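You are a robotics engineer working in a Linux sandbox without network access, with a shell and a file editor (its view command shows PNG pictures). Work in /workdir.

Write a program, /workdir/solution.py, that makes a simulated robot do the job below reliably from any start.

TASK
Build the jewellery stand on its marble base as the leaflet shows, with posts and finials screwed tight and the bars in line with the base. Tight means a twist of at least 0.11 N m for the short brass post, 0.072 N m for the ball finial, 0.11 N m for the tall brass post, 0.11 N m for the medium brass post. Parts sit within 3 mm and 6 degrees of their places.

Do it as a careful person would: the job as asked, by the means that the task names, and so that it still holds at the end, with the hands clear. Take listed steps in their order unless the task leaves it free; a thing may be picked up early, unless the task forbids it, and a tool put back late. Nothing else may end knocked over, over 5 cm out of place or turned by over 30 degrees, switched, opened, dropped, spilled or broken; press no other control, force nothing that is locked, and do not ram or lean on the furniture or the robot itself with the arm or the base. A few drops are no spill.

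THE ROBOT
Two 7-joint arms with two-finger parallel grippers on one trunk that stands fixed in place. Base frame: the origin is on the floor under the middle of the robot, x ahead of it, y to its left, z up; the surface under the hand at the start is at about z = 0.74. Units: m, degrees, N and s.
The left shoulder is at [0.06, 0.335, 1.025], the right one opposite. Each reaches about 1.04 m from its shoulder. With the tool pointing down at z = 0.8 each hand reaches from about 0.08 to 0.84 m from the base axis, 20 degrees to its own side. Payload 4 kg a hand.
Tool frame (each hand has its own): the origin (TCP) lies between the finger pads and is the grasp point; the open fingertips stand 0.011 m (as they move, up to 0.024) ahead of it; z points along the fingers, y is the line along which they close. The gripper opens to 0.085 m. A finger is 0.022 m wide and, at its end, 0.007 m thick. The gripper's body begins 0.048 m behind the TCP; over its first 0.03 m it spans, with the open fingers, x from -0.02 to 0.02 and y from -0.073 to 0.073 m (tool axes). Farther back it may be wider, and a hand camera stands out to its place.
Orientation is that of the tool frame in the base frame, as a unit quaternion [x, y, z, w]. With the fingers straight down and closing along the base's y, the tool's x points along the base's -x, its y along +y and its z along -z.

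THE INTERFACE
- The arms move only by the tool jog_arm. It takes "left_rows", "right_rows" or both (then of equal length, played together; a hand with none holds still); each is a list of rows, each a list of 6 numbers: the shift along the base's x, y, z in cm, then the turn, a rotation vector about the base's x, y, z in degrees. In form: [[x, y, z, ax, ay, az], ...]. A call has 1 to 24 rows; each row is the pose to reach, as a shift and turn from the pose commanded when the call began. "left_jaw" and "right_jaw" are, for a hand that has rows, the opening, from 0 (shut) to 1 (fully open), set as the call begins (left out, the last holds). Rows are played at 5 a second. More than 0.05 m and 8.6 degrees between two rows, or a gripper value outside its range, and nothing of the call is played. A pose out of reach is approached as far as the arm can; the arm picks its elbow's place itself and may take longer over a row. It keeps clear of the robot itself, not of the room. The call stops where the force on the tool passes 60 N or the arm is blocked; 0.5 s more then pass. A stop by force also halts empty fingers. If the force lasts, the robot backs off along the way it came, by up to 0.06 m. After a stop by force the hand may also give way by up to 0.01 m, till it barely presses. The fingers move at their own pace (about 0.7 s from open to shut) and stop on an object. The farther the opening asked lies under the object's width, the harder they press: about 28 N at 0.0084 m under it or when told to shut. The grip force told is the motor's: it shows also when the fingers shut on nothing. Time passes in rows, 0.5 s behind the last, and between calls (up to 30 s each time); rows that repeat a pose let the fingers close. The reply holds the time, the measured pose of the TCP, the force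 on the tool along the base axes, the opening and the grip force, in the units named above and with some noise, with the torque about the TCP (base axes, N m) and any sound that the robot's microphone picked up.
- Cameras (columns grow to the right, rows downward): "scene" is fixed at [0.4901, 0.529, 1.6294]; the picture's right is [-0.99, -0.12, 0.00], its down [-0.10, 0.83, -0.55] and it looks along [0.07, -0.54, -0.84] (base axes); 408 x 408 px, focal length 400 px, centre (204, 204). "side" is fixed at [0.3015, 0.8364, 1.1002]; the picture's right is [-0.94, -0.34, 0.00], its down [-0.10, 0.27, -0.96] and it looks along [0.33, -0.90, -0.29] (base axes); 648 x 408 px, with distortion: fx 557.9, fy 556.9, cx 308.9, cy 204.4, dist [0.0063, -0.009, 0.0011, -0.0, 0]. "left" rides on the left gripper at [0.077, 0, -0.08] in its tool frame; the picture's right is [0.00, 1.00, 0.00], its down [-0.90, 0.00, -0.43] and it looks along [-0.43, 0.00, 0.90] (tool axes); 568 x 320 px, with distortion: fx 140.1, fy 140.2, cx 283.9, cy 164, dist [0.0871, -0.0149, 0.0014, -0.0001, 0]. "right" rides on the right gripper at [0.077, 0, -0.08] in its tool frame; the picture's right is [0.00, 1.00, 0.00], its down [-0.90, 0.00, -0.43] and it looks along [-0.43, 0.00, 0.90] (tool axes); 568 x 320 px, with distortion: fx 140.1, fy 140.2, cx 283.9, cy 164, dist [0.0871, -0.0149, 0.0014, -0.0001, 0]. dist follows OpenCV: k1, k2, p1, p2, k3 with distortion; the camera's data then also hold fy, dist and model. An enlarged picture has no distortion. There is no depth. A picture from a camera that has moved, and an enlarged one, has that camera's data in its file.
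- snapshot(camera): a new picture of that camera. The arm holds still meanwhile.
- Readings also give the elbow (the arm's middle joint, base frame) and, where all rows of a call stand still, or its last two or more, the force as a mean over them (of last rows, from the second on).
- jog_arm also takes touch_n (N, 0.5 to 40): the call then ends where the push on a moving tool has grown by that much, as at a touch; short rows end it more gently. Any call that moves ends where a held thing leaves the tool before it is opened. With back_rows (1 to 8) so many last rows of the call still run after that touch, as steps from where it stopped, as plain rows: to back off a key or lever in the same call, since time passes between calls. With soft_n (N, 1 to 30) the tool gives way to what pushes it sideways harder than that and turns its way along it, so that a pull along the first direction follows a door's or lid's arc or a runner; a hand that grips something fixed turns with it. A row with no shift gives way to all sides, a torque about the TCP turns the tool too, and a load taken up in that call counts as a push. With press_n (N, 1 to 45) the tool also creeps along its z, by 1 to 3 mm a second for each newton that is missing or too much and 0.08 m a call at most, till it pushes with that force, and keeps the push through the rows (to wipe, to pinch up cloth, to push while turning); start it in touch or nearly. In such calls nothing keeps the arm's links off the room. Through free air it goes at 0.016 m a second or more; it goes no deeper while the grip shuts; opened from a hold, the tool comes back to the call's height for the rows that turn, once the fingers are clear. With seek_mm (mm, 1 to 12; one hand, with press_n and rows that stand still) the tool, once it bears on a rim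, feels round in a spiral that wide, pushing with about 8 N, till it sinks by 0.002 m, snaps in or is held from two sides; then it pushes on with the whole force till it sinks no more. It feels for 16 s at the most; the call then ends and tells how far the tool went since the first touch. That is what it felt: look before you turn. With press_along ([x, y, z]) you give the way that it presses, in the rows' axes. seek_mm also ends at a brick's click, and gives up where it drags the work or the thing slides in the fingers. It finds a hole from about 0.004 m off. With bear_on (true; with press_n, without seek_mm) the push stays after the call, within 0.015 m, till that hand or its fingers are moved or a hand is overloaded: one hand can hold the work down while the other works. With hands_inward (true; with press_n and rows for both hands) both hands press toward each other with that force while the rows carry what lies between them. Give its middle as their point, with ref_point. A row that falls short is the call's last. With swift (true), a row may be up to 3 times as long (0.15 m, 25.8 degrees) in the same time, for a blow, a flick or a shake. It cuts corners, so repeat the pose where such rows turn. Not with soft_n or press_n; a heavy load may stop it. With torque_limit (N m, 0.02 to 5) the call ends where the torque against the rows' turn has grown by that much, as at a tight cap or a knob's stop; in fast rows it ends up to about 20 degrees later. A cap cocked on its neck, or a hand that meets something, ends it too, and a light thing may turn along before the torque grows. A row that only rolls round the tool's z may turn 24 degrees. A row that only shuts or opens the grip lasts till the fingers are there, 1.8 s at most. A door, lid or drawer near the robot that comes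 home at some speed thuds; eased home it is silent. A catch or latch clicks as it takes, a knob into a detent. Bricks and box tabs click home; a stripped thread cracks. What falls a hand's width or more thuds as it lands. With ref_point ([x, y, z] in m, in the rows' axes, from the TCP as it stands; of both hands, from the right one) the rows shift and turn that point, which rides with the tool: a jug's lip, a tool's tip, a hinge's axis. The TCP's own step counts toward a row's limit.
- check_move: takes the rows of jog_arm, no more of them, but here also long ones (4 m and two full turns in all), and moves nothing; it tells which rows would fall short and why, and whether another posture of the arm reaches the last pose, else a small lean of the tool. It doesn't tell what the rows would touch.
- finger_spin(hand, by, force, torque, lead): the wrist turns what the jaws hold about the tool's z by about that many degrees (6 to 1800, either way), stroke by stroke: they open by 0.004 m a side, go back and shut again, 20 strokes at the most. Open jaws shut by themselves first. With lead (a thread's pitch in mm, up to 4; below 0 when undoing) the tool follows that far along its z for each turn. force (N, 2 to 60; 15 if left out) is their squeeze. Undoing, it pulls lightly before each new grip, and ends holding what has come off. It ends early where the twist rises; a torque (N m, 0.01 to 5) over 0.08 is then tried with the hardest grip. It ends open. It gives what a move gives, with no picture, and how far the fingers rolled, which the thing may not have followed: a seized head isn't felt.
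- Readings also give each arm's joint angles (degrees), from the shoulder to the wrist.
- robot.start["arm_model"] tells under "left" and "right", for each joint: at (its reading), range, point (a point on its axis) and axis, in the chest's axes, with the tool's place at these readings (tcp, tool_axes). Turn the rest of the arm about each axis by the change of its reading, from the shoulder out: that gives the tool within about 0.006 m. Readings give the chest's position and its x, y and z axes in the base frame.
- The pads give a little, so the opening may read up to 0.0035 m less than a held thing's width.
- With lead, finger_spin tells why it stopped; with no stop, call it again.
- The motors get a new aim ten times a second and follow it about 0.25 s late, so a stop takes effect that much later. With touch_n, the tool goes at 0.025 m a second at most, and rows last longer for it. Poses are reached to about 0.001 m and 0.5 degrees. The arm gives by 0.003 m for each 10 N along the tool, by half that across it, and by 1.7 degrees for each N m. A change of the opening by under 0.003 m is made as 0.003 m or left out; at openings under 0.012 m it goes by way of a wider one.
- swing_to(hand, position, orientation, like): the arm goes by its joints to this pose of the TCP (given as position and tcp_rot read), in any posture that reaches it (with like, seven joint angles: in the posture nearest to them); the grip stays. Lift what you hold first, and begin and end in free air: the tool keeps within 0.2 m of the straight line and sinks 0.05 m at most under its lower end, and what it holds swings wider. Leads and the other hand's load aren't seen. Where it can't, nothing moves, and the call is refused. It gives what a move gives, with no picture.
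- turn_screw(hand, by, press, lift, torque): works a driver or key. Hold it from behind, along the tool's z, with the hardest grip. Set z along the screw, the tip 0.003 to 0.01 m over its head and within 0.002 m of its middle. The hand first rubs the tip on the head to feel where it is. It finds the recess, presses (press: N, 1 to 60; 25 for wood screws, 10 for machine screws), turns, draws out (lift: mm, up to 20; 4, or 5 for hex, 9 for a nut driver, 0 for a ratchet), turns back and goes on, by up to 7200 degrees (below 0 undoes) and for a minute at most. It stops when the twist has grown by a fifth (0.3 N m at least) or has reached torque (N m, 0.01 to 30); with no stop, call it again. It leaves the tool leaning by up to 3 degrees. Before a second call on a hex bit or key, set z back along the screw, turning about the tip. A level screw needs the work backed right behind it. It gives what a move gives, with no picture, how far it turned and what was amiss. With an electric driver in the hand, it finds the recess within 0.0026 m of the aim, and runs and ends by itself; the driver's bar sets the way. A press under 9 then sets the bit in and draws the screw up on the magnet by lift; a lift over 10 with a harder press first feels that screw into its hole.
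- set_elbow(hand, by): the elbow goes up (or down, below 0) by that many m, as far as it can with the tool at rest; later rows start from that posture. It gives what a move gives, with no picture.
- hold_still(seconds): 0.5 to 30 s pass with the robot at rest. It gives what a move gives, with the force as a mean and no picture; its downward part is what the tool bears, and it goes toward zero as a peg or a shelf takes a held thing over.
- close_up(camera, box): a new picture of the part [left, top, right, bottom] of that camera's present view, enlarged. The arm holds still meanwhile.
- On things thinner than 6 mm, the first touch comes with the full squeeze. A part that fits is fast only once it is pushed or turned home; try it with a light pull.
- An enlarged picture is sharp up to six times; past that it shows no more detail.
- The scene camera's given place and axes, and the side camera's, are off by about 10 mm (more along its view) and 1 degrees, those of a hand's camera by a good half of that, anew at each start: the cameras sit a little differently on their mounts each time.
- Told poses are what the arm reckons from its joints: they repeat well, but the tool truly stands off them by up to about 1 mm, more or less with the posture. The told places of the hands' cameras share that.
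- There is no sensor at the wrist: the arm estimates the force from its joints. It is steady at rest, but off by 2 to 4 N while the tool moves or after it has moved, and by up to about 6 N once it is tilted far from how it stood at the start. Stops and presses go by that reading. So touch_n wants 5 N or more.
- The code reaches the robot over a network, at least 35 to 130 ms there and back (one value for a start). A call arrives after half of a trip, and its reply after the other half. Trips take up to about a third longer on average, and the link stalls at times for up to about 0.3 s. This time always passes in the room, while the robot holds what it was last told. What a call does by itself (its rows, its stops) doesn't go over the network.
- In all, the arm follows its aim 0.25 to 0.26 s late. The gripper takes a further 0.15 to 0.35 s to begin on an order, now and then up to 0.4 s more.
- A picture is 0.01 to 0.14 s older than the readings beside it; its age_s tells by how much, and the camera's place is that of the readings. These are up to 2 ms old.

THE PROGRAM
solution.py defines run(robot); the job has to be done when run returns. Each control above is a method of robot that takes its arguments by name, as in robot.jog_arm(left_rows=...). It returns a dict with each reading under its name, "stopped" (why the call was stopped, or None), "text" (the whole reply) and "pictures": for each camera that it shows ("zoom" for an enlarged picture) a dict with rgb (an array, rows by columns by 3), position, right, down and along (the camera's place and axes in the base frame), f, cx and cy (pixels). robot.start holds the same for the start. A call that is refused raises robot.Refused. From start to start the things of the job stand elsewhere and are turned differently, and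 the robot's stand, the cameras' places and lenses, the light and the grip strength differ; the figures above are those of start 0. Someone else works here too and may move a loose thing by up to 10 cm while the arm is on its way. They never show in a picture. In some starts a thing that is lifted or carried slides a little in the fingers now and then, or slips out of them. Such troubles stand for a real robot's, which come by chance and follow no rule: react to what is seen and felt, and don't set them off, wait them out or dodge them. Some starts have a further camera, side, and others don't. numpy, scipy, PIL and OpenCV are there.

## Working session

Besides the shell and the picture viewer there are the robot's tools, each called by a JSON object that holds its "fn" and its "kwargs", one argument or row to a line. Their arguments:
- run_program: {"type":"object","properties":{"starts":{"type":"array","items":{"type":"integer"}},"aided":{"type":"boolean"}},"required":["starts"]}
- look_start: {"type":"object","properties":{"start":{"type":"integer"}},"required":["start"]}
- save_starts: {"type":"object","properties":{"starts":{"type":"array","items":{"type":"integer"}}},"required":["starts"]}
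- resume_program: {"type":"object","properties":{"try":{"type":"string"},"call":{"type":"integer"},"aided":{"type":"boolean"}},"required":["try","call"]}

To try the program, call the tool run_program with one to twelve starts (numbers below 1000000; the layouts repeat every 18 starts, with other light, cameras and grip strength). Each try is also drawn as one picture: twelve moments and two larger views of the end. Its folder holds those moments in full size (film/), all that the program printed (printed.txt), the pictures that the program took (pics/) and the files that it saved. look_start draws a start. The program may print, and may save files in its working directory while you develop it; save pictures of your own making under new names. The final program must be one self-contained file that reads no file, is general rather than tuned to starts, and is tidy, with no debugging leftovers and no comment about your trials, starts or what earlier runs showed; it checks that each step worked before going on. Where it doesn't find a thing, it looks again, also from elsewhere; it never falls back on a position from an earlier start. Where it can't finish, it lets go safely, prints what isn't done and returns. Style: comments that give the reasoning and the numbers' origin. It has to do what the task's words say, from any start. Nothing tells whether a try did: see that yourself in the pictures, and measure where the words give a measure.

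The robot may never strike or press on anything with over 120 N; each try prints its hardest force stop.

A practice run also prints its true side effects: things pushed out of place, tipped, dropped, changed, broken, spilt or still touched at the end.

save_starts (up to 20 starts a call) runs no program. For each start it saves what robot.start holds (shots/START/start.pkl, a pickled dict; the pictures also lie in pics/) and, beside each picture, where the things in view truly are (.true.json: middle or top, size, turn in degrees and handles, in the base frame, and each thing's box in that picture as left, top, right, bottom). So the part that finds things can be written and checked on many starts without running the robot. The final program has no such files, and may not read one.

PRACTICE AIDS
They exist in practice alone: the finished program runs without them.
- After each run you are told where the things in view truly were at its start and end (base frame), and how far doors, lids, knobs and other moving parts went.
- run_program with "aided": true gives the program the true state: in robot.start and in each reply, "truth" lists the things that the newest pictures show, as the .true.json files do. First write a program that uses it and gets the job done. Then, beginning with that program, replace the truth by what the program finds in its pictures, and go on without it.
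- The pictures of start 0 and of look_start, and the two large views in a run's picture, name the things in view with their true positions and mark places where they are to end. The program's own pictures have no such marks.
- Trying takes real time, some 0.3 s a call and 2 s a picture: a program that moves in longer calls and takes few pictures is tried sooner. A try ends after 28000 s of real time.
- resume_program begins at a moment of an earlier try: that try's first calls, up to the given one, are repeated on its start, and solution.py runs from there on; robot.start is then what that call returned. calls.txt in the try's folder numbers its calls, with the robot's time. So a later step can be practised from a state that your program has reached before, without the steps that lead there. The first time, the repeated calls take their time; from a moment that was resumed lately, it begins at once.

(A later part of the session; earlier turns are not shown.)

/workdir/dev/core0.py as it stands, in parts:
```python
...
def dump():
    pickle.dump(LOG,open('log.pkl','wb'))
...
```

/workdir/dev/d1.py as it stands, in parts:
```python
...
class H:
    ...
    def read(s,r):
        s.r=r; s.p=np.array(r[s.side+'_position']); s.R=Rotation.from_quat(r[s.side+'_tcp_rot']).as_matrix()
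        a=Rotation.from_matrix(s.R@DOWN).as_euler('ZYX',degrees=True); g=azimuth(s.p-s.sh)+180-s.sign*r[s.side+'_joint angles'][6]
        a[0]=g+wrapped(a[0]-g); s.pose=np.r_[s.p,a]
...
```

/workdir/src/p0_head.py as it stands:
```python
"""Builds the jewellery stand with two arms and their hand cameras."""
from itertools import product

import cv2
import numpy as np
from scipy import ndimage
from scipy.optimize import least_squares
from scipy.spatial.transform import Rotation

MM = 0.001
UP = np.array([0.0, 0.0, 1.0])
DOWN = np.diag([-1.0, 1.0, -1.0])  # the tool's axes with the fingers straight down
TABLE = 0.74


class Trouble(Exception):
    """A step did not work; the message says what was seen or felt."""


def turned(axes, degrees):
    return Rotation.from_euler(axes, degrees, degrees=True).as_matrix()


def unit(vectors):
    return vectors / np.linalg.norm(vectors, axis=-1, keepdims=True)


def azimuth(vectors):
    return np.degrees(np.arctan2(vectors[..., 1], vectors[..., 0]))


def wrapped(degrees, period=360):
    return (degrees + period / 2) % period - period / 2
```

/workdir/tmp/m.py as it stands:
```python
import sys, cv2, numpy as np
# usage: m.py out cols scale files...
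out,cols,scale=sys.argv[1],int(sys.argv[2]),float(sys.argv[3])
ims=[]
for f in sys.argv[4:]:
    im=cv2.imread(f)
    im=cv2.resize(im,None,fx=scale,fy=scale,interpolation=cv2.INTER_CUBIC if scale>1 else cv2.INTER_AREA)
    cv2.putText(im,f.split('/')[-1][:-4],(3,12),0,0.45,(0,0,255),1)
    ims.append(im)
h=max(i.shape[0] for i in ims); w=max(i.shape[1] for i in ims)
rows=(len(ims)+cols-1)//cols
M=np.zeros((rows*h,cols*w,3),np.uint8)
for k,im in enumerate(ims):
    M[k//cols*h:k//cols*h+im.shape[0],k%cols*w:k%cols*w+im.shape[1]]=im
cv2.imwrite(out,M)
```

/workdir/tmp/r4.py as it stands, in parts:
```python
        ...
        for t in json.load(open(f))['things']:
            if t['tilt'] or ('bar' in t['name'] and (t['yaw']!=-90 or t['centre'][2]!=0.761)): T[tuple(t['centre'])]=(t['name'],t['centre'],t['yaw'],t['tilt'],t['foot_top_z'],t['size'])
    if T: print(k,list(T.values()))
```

View /workdir/tmp/a.png

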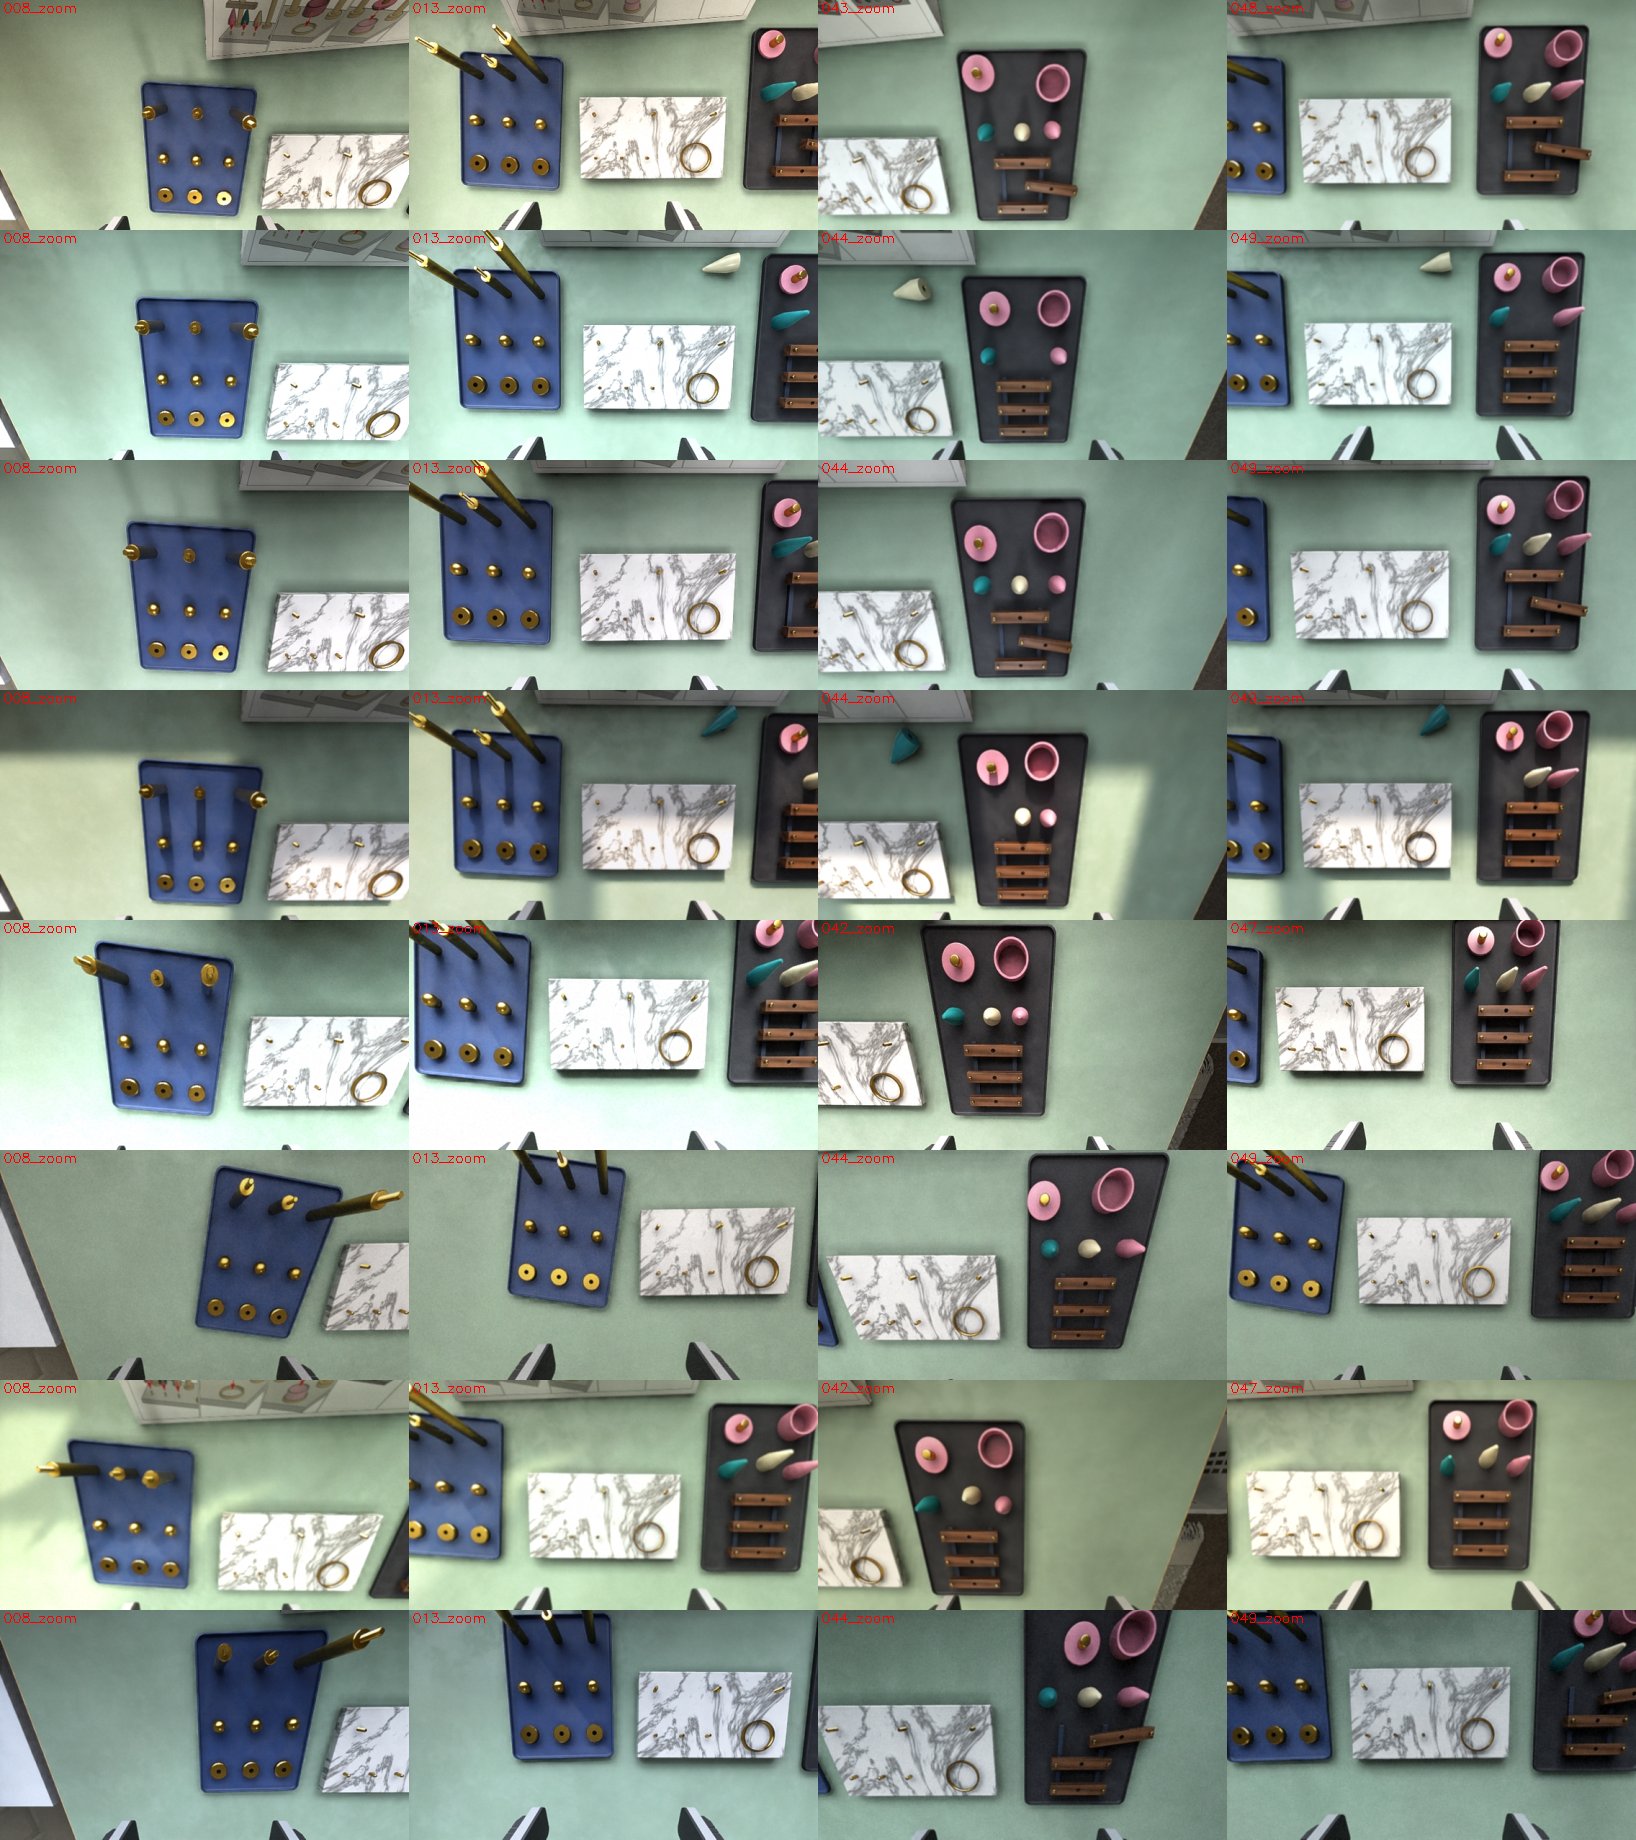

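```bash
cd /workdir && cat > dev/v1.py <<'EOF'
import sys,glob,pickle,time
exec(open('src/p0_head.py').read())
np.set_printoptions(precision=4,suppress=True,linewidth=200)
class Cam:
    def __init__(s): s.offset=np.zeros(6); s.white=np.ones(3)
class View:
    def __init__(self, camera, picture):
        self.camera, self.rgb = camera, picture["rgb"]
        self.told_place = np.array(picture["position"], float)
        self.told_axes = Rotation.from_matrix(np.array([picture[k] for k in ("right", "down", "along")]).T).as_matrix()
        self.f = picture["f"]
        self.centre = np.array([picture["cx"], picture["cy"]]) - 0.5
        self.correct(camera.offset)
    def correct(self, offset):
        self.place = self.told_place + self.told_axes @ offset[:3]
        self.axes = self.told_axes @ Rotation.from_rotvec(offset[3:6]).as_matrix()
    def pixels(self, points):
        local = (points - self.place) @ self.axes
        return local[..., :2] / np.maximum(local[..., 2:], MM) * self.f + self.centre
    def on_level(self, pixels, z):
        flat = (pixels - self.centre) / self.f
        rays = flat @ self.axes[:, :2].T + self.axes[:, 2]
        return self.place + rays * (z - self.place[2]) / rays[..., 2:]
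    def sample(self, image, points, outside=0):
        uv = self.pixels(points).astype(np.float32)
        return cv2.remap(image, uv[..., 0], uv[..., 1], cv2.INTER_LINEAR, borderValue=(outside,)*4)
def grid(centre, half, step):
    x, y = (c + np.arange(-h, h, step) for c, h in zip(centre, half))
    return np.stack(np.broadcast_arrays(x[:, None], y, centre[2]), -1)
def chroma(rgb):
    log=np.log(cv2.GaussianBlur(rgb.astype(np.float32),(0,0),0.8)+8)
    return np.dstack([log[...,0]-log[...,2], log[...,1]-(log[...,0]+log[...,2])/2, log.mean(2)])
def find_base(views):
    step=2*MM; G=grid((0.6,0,TABLE+.02),(0.3,0.4),step); total=np.zeros(G.shape[:2],np.float32); n=total+1
    for v in views:
        c=chroma(v.rgb); table=np.median(c[(c[...,1]>.05)&(c[...,2]>4.3)],0)
        veins=np.abs(c[...,2]-cv2.GaussianBlur(c[...,2],(0,0),3))
        m=((c[...,1]<table[1]-.07)&(c[...,2]>table[2]-.4)&(np.abs(c[...,0]-table[0])<.25)).astype(np.float32)
        total+=v.sample(m,G); n+=v.sample(np.ones_like(m),G)
    m=total/n; K=grid((0,0,0),(.171,.171),step); best=(0,)
    for yaw in range(-60,61,2):
        out=(np.abs(K@turned('z',yaw))[...,:2]-[.07,.135]).max(-1)
        k=(out<0)/(out<0).sum()-((out>0)&(out<.015))/((out>0)&(out<.015)).sum()
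        s=cv2.filter2D(m,-1,k,borderType=cv2.BORDER_CONSTANT); i=np.unravel_index(s.argmax(),s.shape)
        if s[i]>best[0]: best=(s[i],G[i],yaw)
    return best,m
def calibrate(views,centre,yaw):
    x=np.r_[np.zeros(6),centre[2]]
    for step,reach in ((.8*MM,26),(.4*MM,6),(.4*MM,4)):
        G=grid((0,0,0),(.09,.155),step); inside=(np.abs(G[...,0])<.066)&(np.abs(G[...,1])<.131)
        G=G@turned('z',yaw).T+[*centre[:2],x[6]]; maps=[]; r=16
        for v in views:
            v.correct(x); c=chroma(v.rgb); top=v.sample(c,G)
            ok=inside&(top[...,2]>4.2); ok&=np.abs(top[...,:2]-np.median(top[ok][:,:2],0)).max(-1)<.2
            maps.append((cv2.GaussianBlur(top[...,2],(0,0),1.2)-cv2.GaussianBlur(top[...,2],(0,0),6), ndimage.minimum_filter(ok,2*r+3,mode='constant')))
        pairs=[]
        for a,(first,usable) in enumerate(maps):
            pts=cv2.goodFeaturesToTrack(first,25,.05,r,mask=usable.astype(np.uint8),blockSize=15)
            for j,i in ([] if pts is None else pts[:,0].astype(int)):
                patch=first[i-r:i+r+1,j-r:j+r+1]
                for b,(second,fit) in enumerate(maps):
                    i0,j0=max(i-r-reach,0),max(j-r-reach,0)
                    sc=cv2.matchTemplate(second[i0:i+r+reach+1,j0:j+r+reach+1],patch,cv2.TM_CCOEFF_NORMED)
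                    k,l=np.unravel_index(sc.argmax(),sc.shape)
                    if b==a or sc[k,l]<.8 or not(0<k<len(sc)-1 and 0<l<sc.shape[1]-1 and fit[i0+k+r,j0+l+r]): continue
                    sub=[(p-q)/(2*(p+q-2*m)) for p,m,q in (sc[k-1:k+2,l],sc[k,l-1:l+2])]
                    there=G[i0+k+r,j0+l+r]+turned('z',yaw)@[*sub,0]*step
                    pairs.append((a,b,*views[a].pixels(G[i,j]),*views[b].pixels(there)))
        pairs=np.array(pairs)
        def misfit(x):
            gap=np.zeros((len(pairs),3))
            for k,v in enumerate(views):
                v.correct(x)
                for side,sign in ((0,1),(1,-1)):
                    m=pairs[:,side]==k; gap[m]+=sign*v.on_level(pairs[m,2+2*side:4+2*side],x[6])
            return np.r_[gap[:,:2].ravel()/MM,(x[6]-centre[2])/MM]
        x=least_squares(misfit,x,loss='soft_l1',f_scale=.3,x_scale=MM).x
    e=misfit(x)[:-1].reshape(-1,2)
    return x,len(pairs),np.median(np.hypot(*e.T)),[np.median(e[pairs[:,0]==k],0).round(1).tolist() for k in range(len(views))]
if __name__=='__main__':
  out=[];CAL={}
  for f in sorted(glob.glob('runs/01[89]_start*/log.pkl')):
    LOG=pickle.load(open(f,'rb'))[:-1]; cams=dict(left=Cam(),right=Cam())
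    V=[View(cams[e['side']],e['pic']) for e in LOG]
    t=time.time()
    best,m=find_base([v for v,e in zip(V,LOG) if e['tag']=='survey']); print(f,best,round(time.time()-t,1)); out.append(m)
    for side in cams:
        vs=[v for v,e in zip(V,LOG) if e['tag']=='calib' and e['side']==side]; t=time.time()
        x,n,e,per=calibrate(vs,best[1],best[2]); print('  ',side,(x[:3]*1000).round(1),np.degrees(x[3:6]).round(2),x[6].round(4),n,e.round(2),round(time.time()-t,1),per)
        G=grid(best[1],(.06,.12),.002); W=[]
        for v in vs:
            c=v.sample(chroma(v.rgb),G); W.append(np.median(c[c[...,2]>4.2],0))
        print('       white',np.mean(W,0).round(3),np.std(W,0).round(3))
        CAL[f,side]=(x,np.mean(W,0),best[1])
  pickle.dump(CAL,open('tmp/cal.pkl','wb'))
  cv2.imwrite('tmp/a.png',255*np.vstack([np.hstack(out[k:k+3]) for k in (0,3,6)]))
EOF
python3 dev/v1.py
```

```text
runs/018_start2/log.pkl (np.float32(0.57822514), array([0.57, 0.01, 0.76]), 0) 0.8
   left [-1.4  1.3 15.5] [ 0.66 -0.43  0.48] 0.7602 936 0.19 1.9 [[0.0, 0.2], [-0.0, -0.1], [0.1, -0.0], [-0.1, -0.0], [0.1, 0.3], [0.0, -0.1], [-0.1, -0.1]]
       white [-0.036 -0.005  5.249] [0.002 0.    0.055]
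   right [ 5.5 -2.8 -8.3] [-0.31  0.1  -0.71] 0.7597 752 0.16 1.8 [[-0.1, 0.1], [-0.0, 0.1], [0.1, 0.1], [0.0, -0.1], [0.2, 0.1], [0.0, -0.1], [-0.1, -0.1]]
       white [ 0.02  -0.005  5.264] [0.002 0.    0.038]
runs/019_start10/log.pkl (np.float32(0.5979754), array([ 0.618, -0.094,  0.76 ]), 0) 0.7
   left [-3.8  8.6 -5.5] [-0.23 -0.18  0.12] 0.7603 935 0.15 1.8 [[-0.1, 0.0], [-0.0, 0.1], [0.1, -0.0], [0.2, 0.1], [-0.1, -0.1], [0.1, -0.0], [-0.0, 0.0]]
       white [0.04  0.001 5.185] [0.003 0.    0.085]
   right [ 0.  -5.8 -2.8] [-0.18 -0.52  0.34] 0.7589 674 0.23 1.8 [[-0.3, -0.0], [0.1, 0.1], [-0.0, 0.1], [0.1, 0.1], [-0.1, -0.1], [0.0, 0.2], [0.1, -0.2]]
       white [0.016 0.    5.198] [0.005 0.001 0.05 ]
runs/019_start19/log.pkl (np.float32(0.5952073), array([0.566, 0.01 , 0.76 ]), 0) 0.7
   left [  7.7   3.2 -20.4] [ 0.49 -0.03  0.1 ] 0.7598 950 0.12 1.7 [[-0.0, 0.1], [-0.0, -0.1], [0.1, 0.2], [0.0, -0.0], [0.1, -0.1], [-0.0, -0.1], [-0.0, 0.0]]
       white [0.078 0.006 5.377] [0.007 0.001 0.073]
   right [-0.9 -7.9  2.8] [-0.02  0.04 -0.03] 0.758 688 0.38 1.6 [[-0.1, -0.1], [-0.1, -0.1], [-0.1, 0.1], [-0.0, 0.8], [0.3, 0.1], [0.1, -0.0], [0.5, -0.2]]
       white [-0.001  0.015  5.271] [0.002 0.    0.023]
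runs/019_start23/log.pkl (np.float32(0.5565451), array([0.562, 0.014, 0.76 ]), 0) 0.6
   left [-1.3 -1.5  7.3] [0.33 0.47 0.35] 0.7601 950 0.22 1.6 [[-0.2, 0.0], [-0.1, -0.0], [-0.0, 0.1], [0.2, 0.1], [0.0, 0.1], [0.0, -0.1], [0.0, -0.3]]
       white [-0.009 -0.012  5.381] [0.003 0.001 0.045]
   right [ 1.8  0.7 10.4] [0.01 0.37 0.27] 0.7588 668 0.17 1.7 [[-0.1, -0.1], [0.1, 0.0], [-0.1, -0.0], [0.1, 0.0], [-0.2, 0.1], [0.1, -0.0], [0.1, 0.1]]
       white [-0.041  0.003  5.218] [0.001 0.    0.051]
runs/019_start27/log.pkl (np.float32(0.58944255), array([0.618, 0.06 , 0.76 ]), 0) 0.7
   left [-1.2 -1.2 11.1] [-0.52  0.88 -0.18] 0.7597 928 0.11 1.8 [[-0.0, 0.0], [0.0, 0.0], [0.1, -0.1], [-0.0, -0.0], [-0.1, -0.1], [-0.0, 0.1], [-0.0, 0.0]]
       white [-0.036  0.012  5.398] [0.002 0.001 0.024]
   right [ 1.9  1.7 -9.9] [ 0.25 -0.47 -0.51] 0.7588 683 0.17 1.7 [[-0.1, -0.0], [-0.2, 0.3], [0.0, 0.0], [0.1, -0.0], [0.0, 0.1], [-0.1, 0.1], [0.0, -0.1]]
       white [0.044 0.    5.24 ] [0.001 0.    0.064]
runs/019_start33/log.pkl (np.float32(0.58676857), array([ 0.624, -0.084,  0.76 ]), 0) 0.7
   left [-0.2  4.  -8.3] [-0.7  -0.02  0.28] 0.76 861 0.22 1.7 [[0.1, 0.0], [-0.0, -0.1], [0.0, 0.1], [-0.3, -0.2], [0.1, 0.1], [-0.2, 0.1], [-0.0, -0.0]]
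       white [-0.085 -0.009  5.349] [0.001 0.001 0.035]
   right [ 4.2  4.  10.5] [-0.05 -0.4   0.41] 0.7611 706 0.38 1.7 [[0.1, -0.0], [0.1, 0.2], [-0.0, 0.1], [0.1, -0.4], [-0.1, -0.2], [0.0, -0.0], [-0.5, 0.2]]
       white [-0.058  0.006  5.23 ] [0.001 0.    0.066]
runs/019_start38/log.pkl (np.float32(0.60846657), array([0.572, 0.01 , 0.76 ]), 0) 0.7
   left [ 1.9 -0.8 -3.9] [-0.08 -0.27 -0.58] 0.7604 910 0.37 1.7 [[-0.2, 0.3], [0.0, 0.2], [0.1, -0.2], [0.3, 0.3], [-0.1, -0.2], [0.3, 0.0], [-0.2, -0.3]]
       white [-0.069  0.013  5.445] [0.021 0.002 0.053]
   right [ -3.1   3.5 -15.9] [-0.45  0.11  0.14] 0.7602 693 0.2 1.7 [[-0.3, 0.0], [-0.0, 0.0], [0.1, 0.2], [0.0, 0.0], [0.1, -0.1], [0.0, -0.1], [-0.0, -0.2]]
       white [-0.081  0.025  5.211] [0.002 0.    0.048]
runs/019_start47/log.pkl (np.float32(0.6275063), array([0.572, 0.106, 0.76 ]), 0) 0.7
   left [-4.4 -1.  -1. ] [-0.26  0.08 -0.18] 0.7594 920 0.13 1.7 [[-0.0, -0.1], [-0.0, 0.1], [0.0, 0.0], [0.0, -0.0], [-0.1, -0.1], [-0.1, 0.0], [0.1, 0.1]]
       white [0.034 0.029 5.476] [0.009 0.007 0.052]
   right [-5.9  4.3  2. ] [ 0.12 -0.2  -0.44] 0.7588 688 0.2 1.7 [[-0.1, 0.1], [-0.0, -0.1], [0.2, 0.0], [-0.1, -0.0], [0.0, -0.1], [-0.1, 0.0], [0.1, 0.0]]
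       white [0.125 0.027 5.325] [0.01  0.002 0.101]
runs/019_start7/log.pkl (np.float32(0.5946775), array([0.568, 0.01 , 0.76 ]), 0) 0.7
   left [-1.6 -1.8  2. ] [-0.18  0.3  -0.05] 0.76 951 0.3 1.7 [[-0.2, 0.1], [-0.2, -0.0], [-0.0, -0.0], [0.4, 0.3], [0.0, 0.0], [0.1, -0.3], [-0.0, -0.3]]
       white [ 0.075 -0.008  5.089] [0.007 0.    0.059]
   right [ 1.2 -0.5 -2.8] [-0.31 -0.24 -0.44] 0.7598 699 0.19 1.7 [[0.1, 0.1], [-0.1, -0.1], [0.1, 0.0], [-0.1, -0.1], [0.1, -0.0], [-0.1, -0.1], [-0.2, 0.1]]
       white [ 0.074 -0.001  5.094] [0.005 0.001 0.035][ WARN:0@38.531] global loadsave.cpp:1063 imwrite_ Unsupported depth image for selected encoder is fallbacked to CV_8U.
```

```bash
cd /workdir && cat > dev/v2.py <<'EOF'
import sys; sys.path.insert(0,'dev')
from v1 import *
from v1 import chroma
def lathe(*prof,n=24):
    a=np.arange(n)*2*np.pi/n
    return np.vstack([np.c_[r*np.cos(a),r*np.sin(a),np.full(n,z)] for r,z in prof])/1000
def box(x,y,z0,z1): return np.array([[a,b,c] for a in(-x,x) for b in (-y,y) for c in (z0,z1)])/1000
ball=[(11*np.sin(a),13-11*np.cos(a)) for a in np.linspace(0.5,np.pi,10)]
def post(h): return [lathe((8,0),(8,h))]
S={'brass collar':[lathe((16,0),(16,10))],'ball finial':[lathe(*ball)],'short brass post':post(60),'tall brass post':post(130),'medium brass post':post(95),
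 'ring cone':[lathe((13,0),(13,18),(3.5,55))],'trinket pot':[lathe((24,0),(24,26))],'trinket pot lid':[lathe((23.5,6),(23.5,10))],'walnut bar':[box(49,9,0,14)]}
CAL=pickle.load(open('tmp/cal.pkl','rb')); D={}
rng=np.random.default_rng(0)
for f in sorted(glob.glob('runs/01[89]_start*/log.pkl')):
    LOG=pickle.load(open(f,'rb'))[:-1]
    for e in LOG:
        cam=Cam(); x,w,m=CAL[f,e['side']]; cam.offset=x[:6]; v=View(cam,e['pic']); c=chroma(v.rgb)-w
        lab=np.zeros(c.shape[:2],np.uint8); names=['']
        def paint(name,P):
            names.append(name); cv2.fillConvexPoly(lab,cv2.convexHull(v.pixels(P).round().astype(np.int32)),len(names)-1)
        paint('table',box(40,130,0,0)+m+[-.12,0,-.02]); paint('table',box(25,90,0,0)+m+[.11,.03,-.02]); paint('marble',box(60,125,0,0)+m)
        paint('skip',lathe((34,0),(34,8))+m+[-.039,-.08,0])
        T=e['truth']
        for t in T:
            if 'finial' in t['name']: paint('blue',box(60,20,0,0)+[*t['centre'][:2],.745])
            if 'cone' in t['name'] and t['tilt']<10: paint('dark',box(30,20,0,0)+[*t['centre'][:2],.745])
        for t in sorted(T,key=lambda t:-np.linalg.norm(t['centre']-v.place)):
            if t['tilt']>10: continue
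            P=S[t['name']][0]@turned('z',t['yaw']).T+[*t['centre'][:2],t['foot_top_z'][0]]
            if ((P-v.place)@v.axes[:,2]).min()<.03: continue
            n={'brass collar':'collar','ball finial':'finial','trinket pot':'pot','trinket pot lid':'lid','walnut bar':'bar','ring cone':'cone'}.get(t['name'],'post')
            paint(n,P)
            if n=='lid': paint('knob',lathe((7,10),(7,26))+[*t['centre'][:2],t['foot_top_z'][0]])
        for k,n in enumerate(names):
            if k==0 or n=='skip': continue
            mk=cv2.erode((lab==k).astype(np.uint8),np.ones((5,5),np.uint8))>0
            if n in('table','marble'): mk[270:]=0
            px=c[mk]
            if len(px)<5: continue
            if n=='cone':
                md=np.median(px,0); n='teal' if md[0]<-.3 else 'pink' if md[1]<-.1 else 'cream'
            D.setdefault(n,[]).append(px[rng.choice(len(px),min(len(px),150),replace=False)])
D={k:np.vstack(v) for k,v in D.items()}; pickle.dump(D,open('tmp/colours.pkl','wb'))
tiles=[]
for n,p in D.items():
    print(n,len(p),np.percentile(p,[2,16,50,84,98],axis=0).T.round(2).tolist())
    ims=[]
    for j,rg in ((1,(-.6,.8)),(2,(-3.2,.6))):
        H=np.histogram2d(-p[:,j],p[:,0],bins=(200,260),range=((-rg[1],-rg[0]),(-2,2)))[0]; im=cv2.applyColorMap((255*np.log1p(H)/np.log1p(H.max())).astype(np.uint8),cv2.COLORMAP_HOT)
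        for a in (-1,0,1): im[:,int((a+2)*65)]=(120,60,0)
        for a in ((0,.2,-.2,.4) if j==1 else (0,-1,-2)): im[int((rg[1]-a)/(rg[1]-rg[0])*200)]=(120,60,0)
        cv2.putText(im,n,(3,14),0,.5,(255,255,255)); im[:,-1]=255; ims.append(im)
    tiles.append(np.vstack(ims))
while len(tiles)%5: tiles.append(tiles[0]*0)
cv2.imwrite('tmp/a.png',np.vstack([np.hstack(tiles[k:k+5]) for k in range(0,len(tiles),5)]))
EOF
python3 dev/v2.py
```

```text
blue 20363 [[-0.76, -0.66, -0.58, -0.49, -0.39], [-0.11, -0.1, -0.09, -0.08, -0.06], [-1.38, -1.05, -0.81, -0.62, -0.43]]
collar 31238 [[0.0, 0.62, 1.09, 1.24, 1.38], [-0.02, 0.16, 0.31, 0.35, 0.4], [-2.27, -1.46, -1.04, -0.55, -0.0]]
finial 17829 [[0.08, 0.43, 0.88, 1.24, 1.51], [0.01, 0.13, 0.26, 0.36, 0.47], [-1.87, -1.4, -0.98, -0.16, 0.15]]
post 25898 [[-0.37, 0.02, 0.46, 1.04, 1.44], [-0.06, 0.05, 0.19, 0.33, 0.44], [-2.26, -1.84, -1.46, -0.91, 0.03]]
table 59866 [[-0.13, -0.04, -0.03, -0.0, 0.03], [0.0, 0.11, 0.12, 0.13, 0.14], [-1.05, -0.61, -0.35, -0.14, 0.12]]
marble 33300 [[-0.09, -0.02, 0.0, 0.02, 0.12], [-0.02, -0.01, -0.0, 0.0, 0.02], [-0.5, -0.2, 0.05, 0.18, 0.36]]
dark 26668 [[-0.13, -0.09, -0.05, -0.02, 0.05], [-0.08, -0.04, -0.02, -0.01, 0.02], [-1.95, -1.58, -1.3, -1.07, -0.89]]
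bar 32049 [[0.32, 0.48, 0.6, 0.71, 0.88], [-0.07, -0.05, -0.04, -0.02, 0.11], [-2.0, -1.25, -0.83, -0.58, -0.39]]
lid 9756 [[0.09, 0.16, 0.24, 0.28, 0.31], [-0.31, -0.28, -0.25, -0.18, -0.1], [-0.59, -0.26, -0.07, 0.13, 0.29]]
knob 7973 [[0.06, 0.42, 1.03, 1.41, 1.57], [-0.24, -0.07, 0.1, 0.31, 0.37], [-1.36, -1.11, -0.76, -0.02, 0.27]]
teal 9443 [[-1.3, -1.21, -1.08, -0.91, -0.51], [0.24, 0.44, 0.52, 0.57, 0.6], [-2.06, -1.59, -1.13, -0.74, -0.38]]
pot 8070 [[0.08, 0.23, 0.36, 0.47, 0.6], [-0.52, -0.42, -0.34, -0.24, -0.1], [-1.71, -1.25, -0.81, -0.32, 0.1]]
pink 8206 [[0.08, 0.25, 0.31, 0.36, 0.42], [-0.34, -0.31, -0.28, -0.24, -0.13], [-1.46, -0.95, -0.51, -0.07, 0.29]]
cream 7500 [[-0.01, 0.19, 0.25, 0.33, 0.42], [-0.02, 0.04, 0.06, 0.07, 0.09], [-1.15, -0.76, -0.34, 0.08, 0.43]]
```

View /workdir/tmp/a.png

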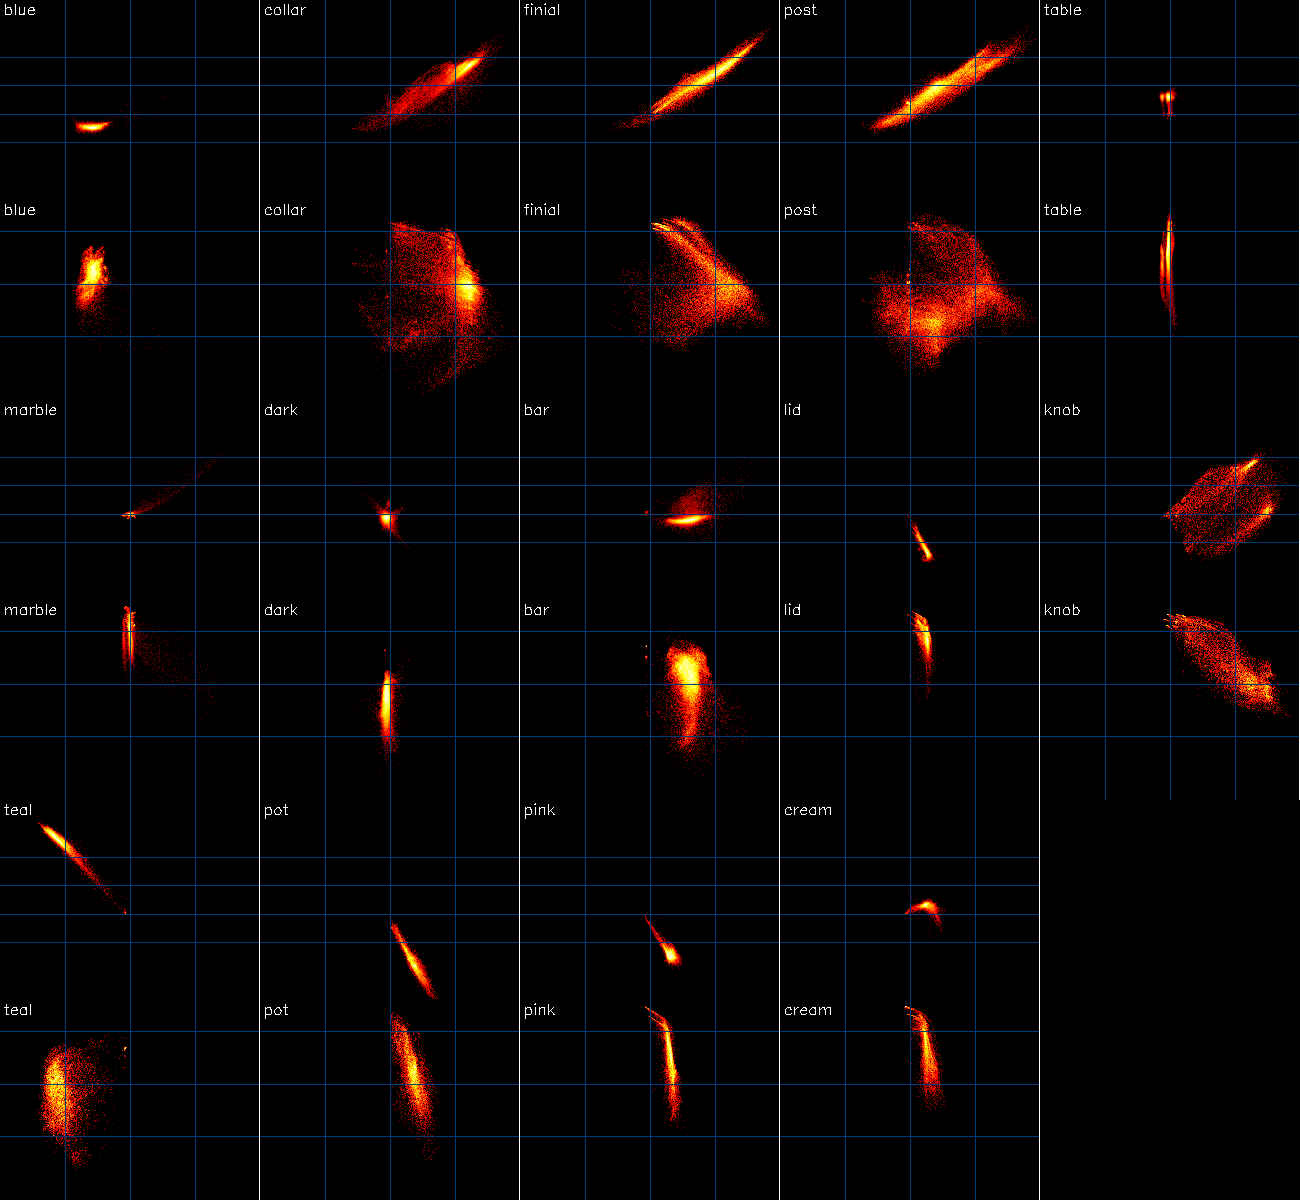

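```bash
cd /workdir && cat > dev/v3.py <<'EOF'
import sys; sys.path.insert(0,'dev')
from v1 import *
CAL=pickle.load(open('tmp/cal.pkl','rb')); out=[]
for s in (38,7,19,47):
    f=f'runs/019_start{s}/log.pkl'; LOG=pickle.load(open(f,'rb'))[:-1]; ims=[]
    G=grid((.775,.05,.74),(.075,.40),.001)[::-1,::-1]
    for e in LOG:
        if e['tag']!='survey': continue
        cam=Cam(); cam.offset=CAL[f,e['side']][0][:6]; v=View(cam,e['pic'])
        ims.append(v.sample(v.rgb.astype(np.float32),G,np.nan))
    m=np.nan_to_num(np.nanmedian(ims,0)).astype(np.uint8)
    m=cv2.resize(m,None,fx=2,fy=2,interpolation=cv2.INTER_CUBIC)
    for x in np.arange(.70,.85,.02): r=int((.849-x)*2000); m[r:r+1,::8]=(255,0,0); cv2.putText(m,f'{x:.2f}',(0,r),0,.4,(255,0,0))
    for y in np.arange(-.3,.45,.1): cv2.putText(m,f'|{y:.1f}',(int((.449-y)*2000),295),0,.4,(255,0,0))
    out.append(m)
cv2.imwrite('tmp/a.png',np.vstack(out)[...,::-1])
EOF
python3 dev/v3.py 2>/dev/null; python3 tmp/m.py tmp/b.png 2 1.3 runs/019_start7/pics/000_side.png runs/019_start7/pics/000_scene.png
```

```text
(no output)
```

View /workdir/tmp/a.png

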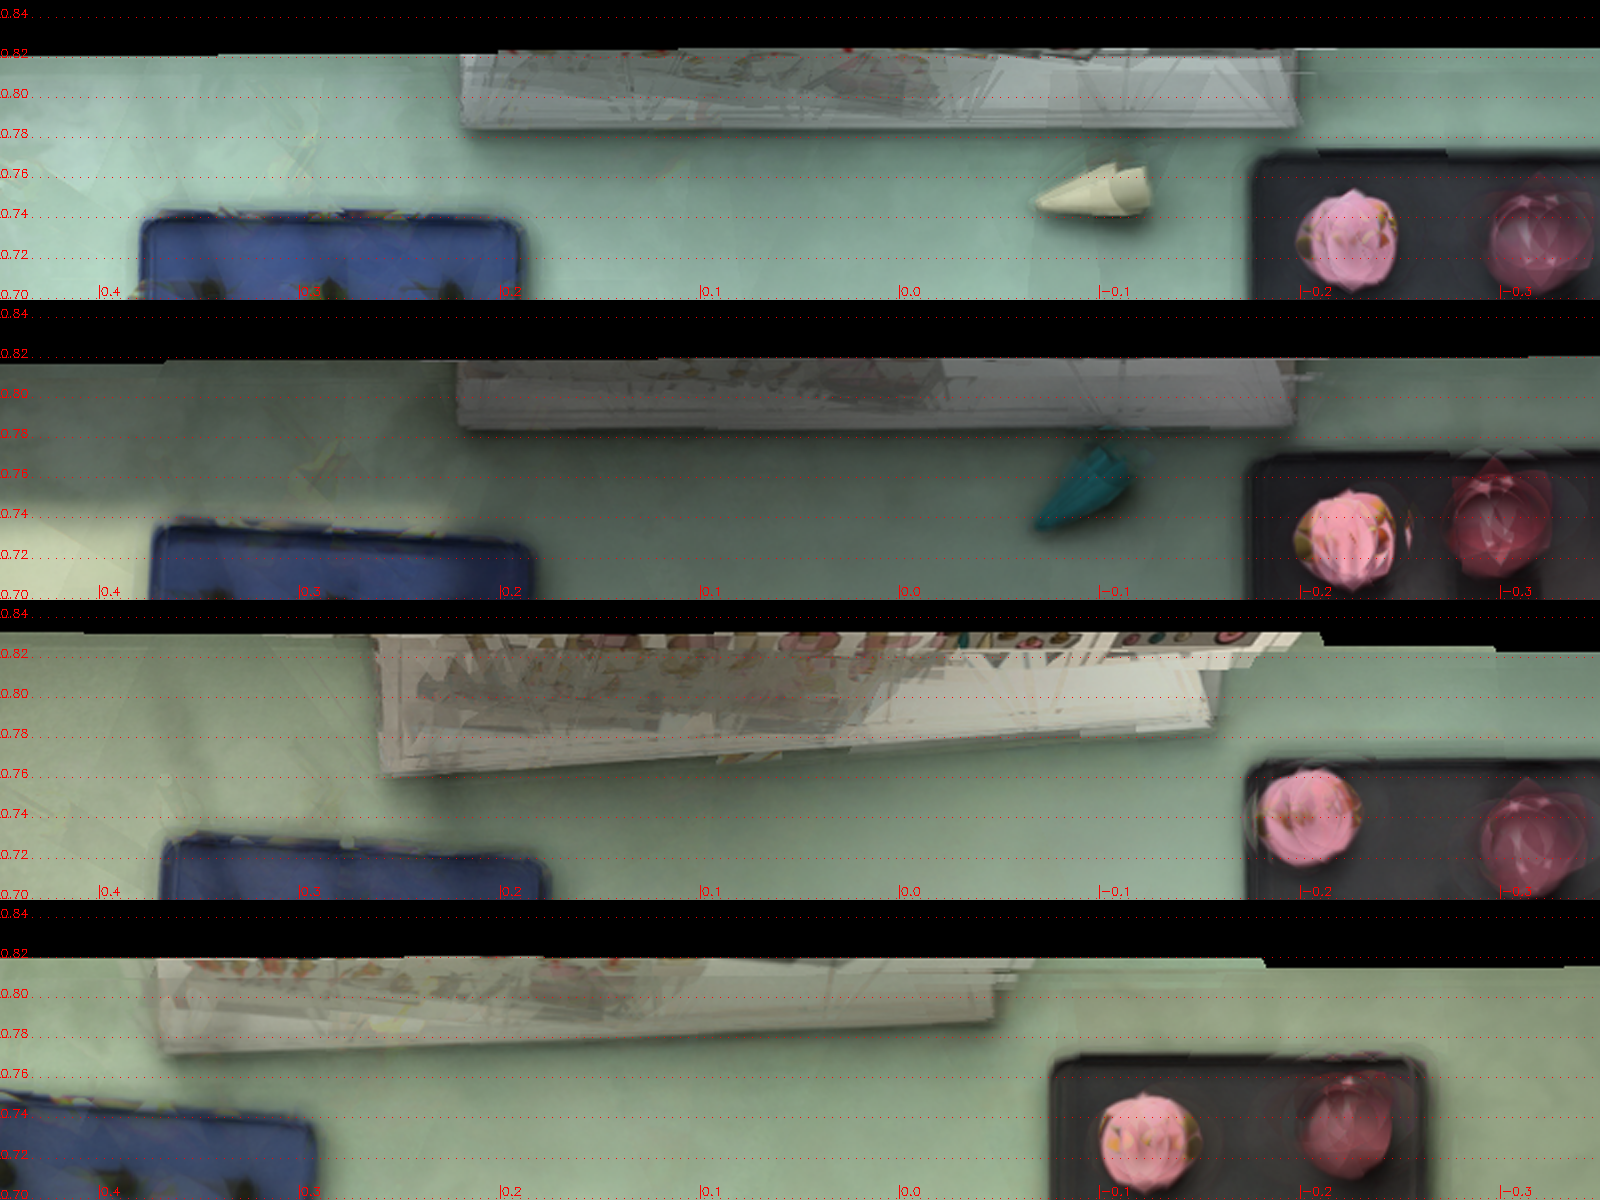

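View /workdir/tmp/b.png

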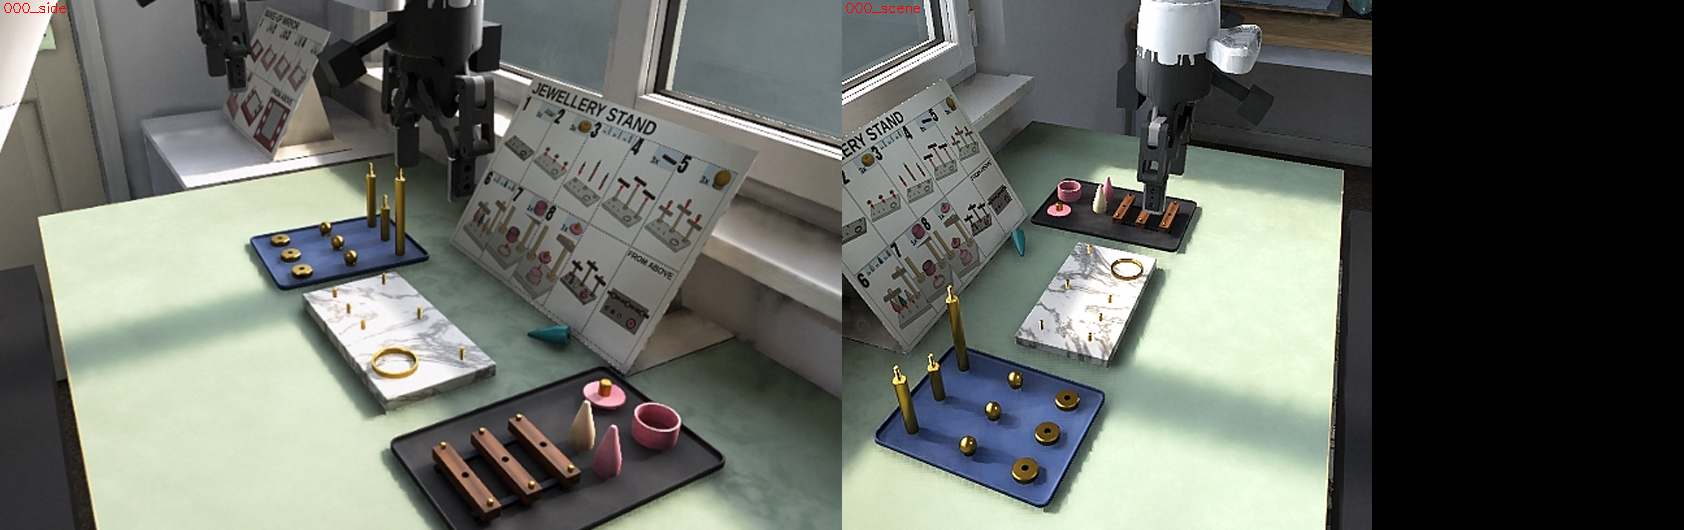

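```bash
cd /workdir && python3 -c "
import json,numpy as np
p=json.load(open('runs/019_start7/pics/000_side.json'))
R=np.array([p['right'],p['down'],p['along']]); c=np.array(p['position'])
for (u,v),y in (((450,243),.22),((534,79),.22),((627,372),-.198),((756,152),-.198)):
    d=np.array([(u/1.3-p['cx'])/p['f'],(v/1.3-p['cy'])/p['f'],1])@R; print((c+d*(y-c[1])/d[1]).round(3))
import pickle
for s in (7,38):
  L=pickle.load(open(f'runs/019_start{s}/log.pkl','rb'))
  print({str(t) for e in L[:-1] for t in [{k:v for k,v in t.items() if k!='box'} for t in e['truth'] if t['tilt']>10]})
"
```

```text
[0.78  0.22  0.729]
[0.927 0.22  0.99 ]
[ 0.789 -0.198  0.731]
[ 0.933 -0.198  0.995]
{"{'name': 'ring cone', 'centre': [0.749, -0.091, 0.75], 'size': [0.026, 0.026, 0.056], 'yaw': -109.0, 'tilt': 104, 'foot_top_z': [0.727, 0.772]}"}
{"{'name': 'ring cone', 'centre': [0.749, -0.095, 0.749], 'size': [0.026, 0.026, 0.056], 'yaw': -34.0, 'tilt': 104, 'foot_top_z': [0.727, 0.771]}"}
```

```bash
cd /workdir && df -h . | tail -1; cut -c1-420 runs/016_start0/printed.txt | sed -n 1,3p; cat > dev/v4.py <<'EOF'
import sys; sys.path.insert(0,'dev')
from v1 import *
CAL=pickle.load(open('tmp/cal.pkl','rb')); out=[]
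for s in (38,33):
    f=f'runs/019_start{s}/log.pkl'; LOG=pickle.load(open(f,'rb'))[:-1]; ims=[]
    G=grid((.63,0,.75),(.2,.5),.001)[::-1,::-1]
    for e in LOG:
        if e['tag']!='survey': continue
        cam=Cam(); cam.offset=CAL[f,e['side']][0][:6]; v=View(cam,e['pic'])
        ims.append(v.sample(v.rgb.astype(np.float32),G,np.nan))
    m=np.nan_to_num(np.nanmedian(ims,0)).astype(np.uint8); c=chroma(m)-CAL[f,'left'][1]
    for nm,k in (('blue',(c[...,0]<-.3)&(c[...,1]<0)),('dark',(c[...,2]<-.95)&(c[...,1]<.04)&(c[...,0]>-.3)&(m[...,0]>0))):
        cs=cv2.findContours(k.astype(np.uint8),cv2.RETR_EXTERNAL,cv2.CHAIN_APPROX_NONE)[0]; print(nm,cv2.minAreaRect(max(cs,key=cv2.contourArea)))
    out.append(cv2.resize(m,None,fx=1.5,fy=1.5,interpolation=cv2.INTER_CUBIC))
cv2.imwrite('tmp/a.png',np.vstack(out)[...,::-1])
EOF
python3 dev/v4.py 2>/dev/null
```

```text
/dev/vda        252G  2.0G   80G   3% /
0.11 11.2 -142 fingers rolled: 1.0 | strokes: 2 | stopped: the twist at the wrist rose to the torque asked for ['stopped', 'text', 't', 'fingers rolled', 'strokes', 'truth', 'pictures']
0.13 11.7 -147 fingers rolled: 2.0 | strokes: 2 | stopped: the twist at the wrist rose to the torque asked for ['stopped', 'text', 't', 'fingers rolled', 'strokes', 'truth', 'pictures']
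0.15 11.6 -152 fingers rolled: 2.0 | strokes: 2 | stopped: the twist at the wrist rose to the torque asked for ['stopped', 'text', 't', 'fingers rolled', 'strokes', 'truth', 'pictures']
blue ((215.07608032226562, 212.70755004882812), (189.23013305664062, 249.79393005371094), 0.9093804955482483)
dark ((769.5, 208.5), (297.0, 187.0), 90.0)
blue ((314.571044921875, 162.18594360351562), (250.42031860351562, 189.8277587890625), 88.48458862304688)
dark ((877.0, 167.0), (286.0, 202.0), 90.0)
```

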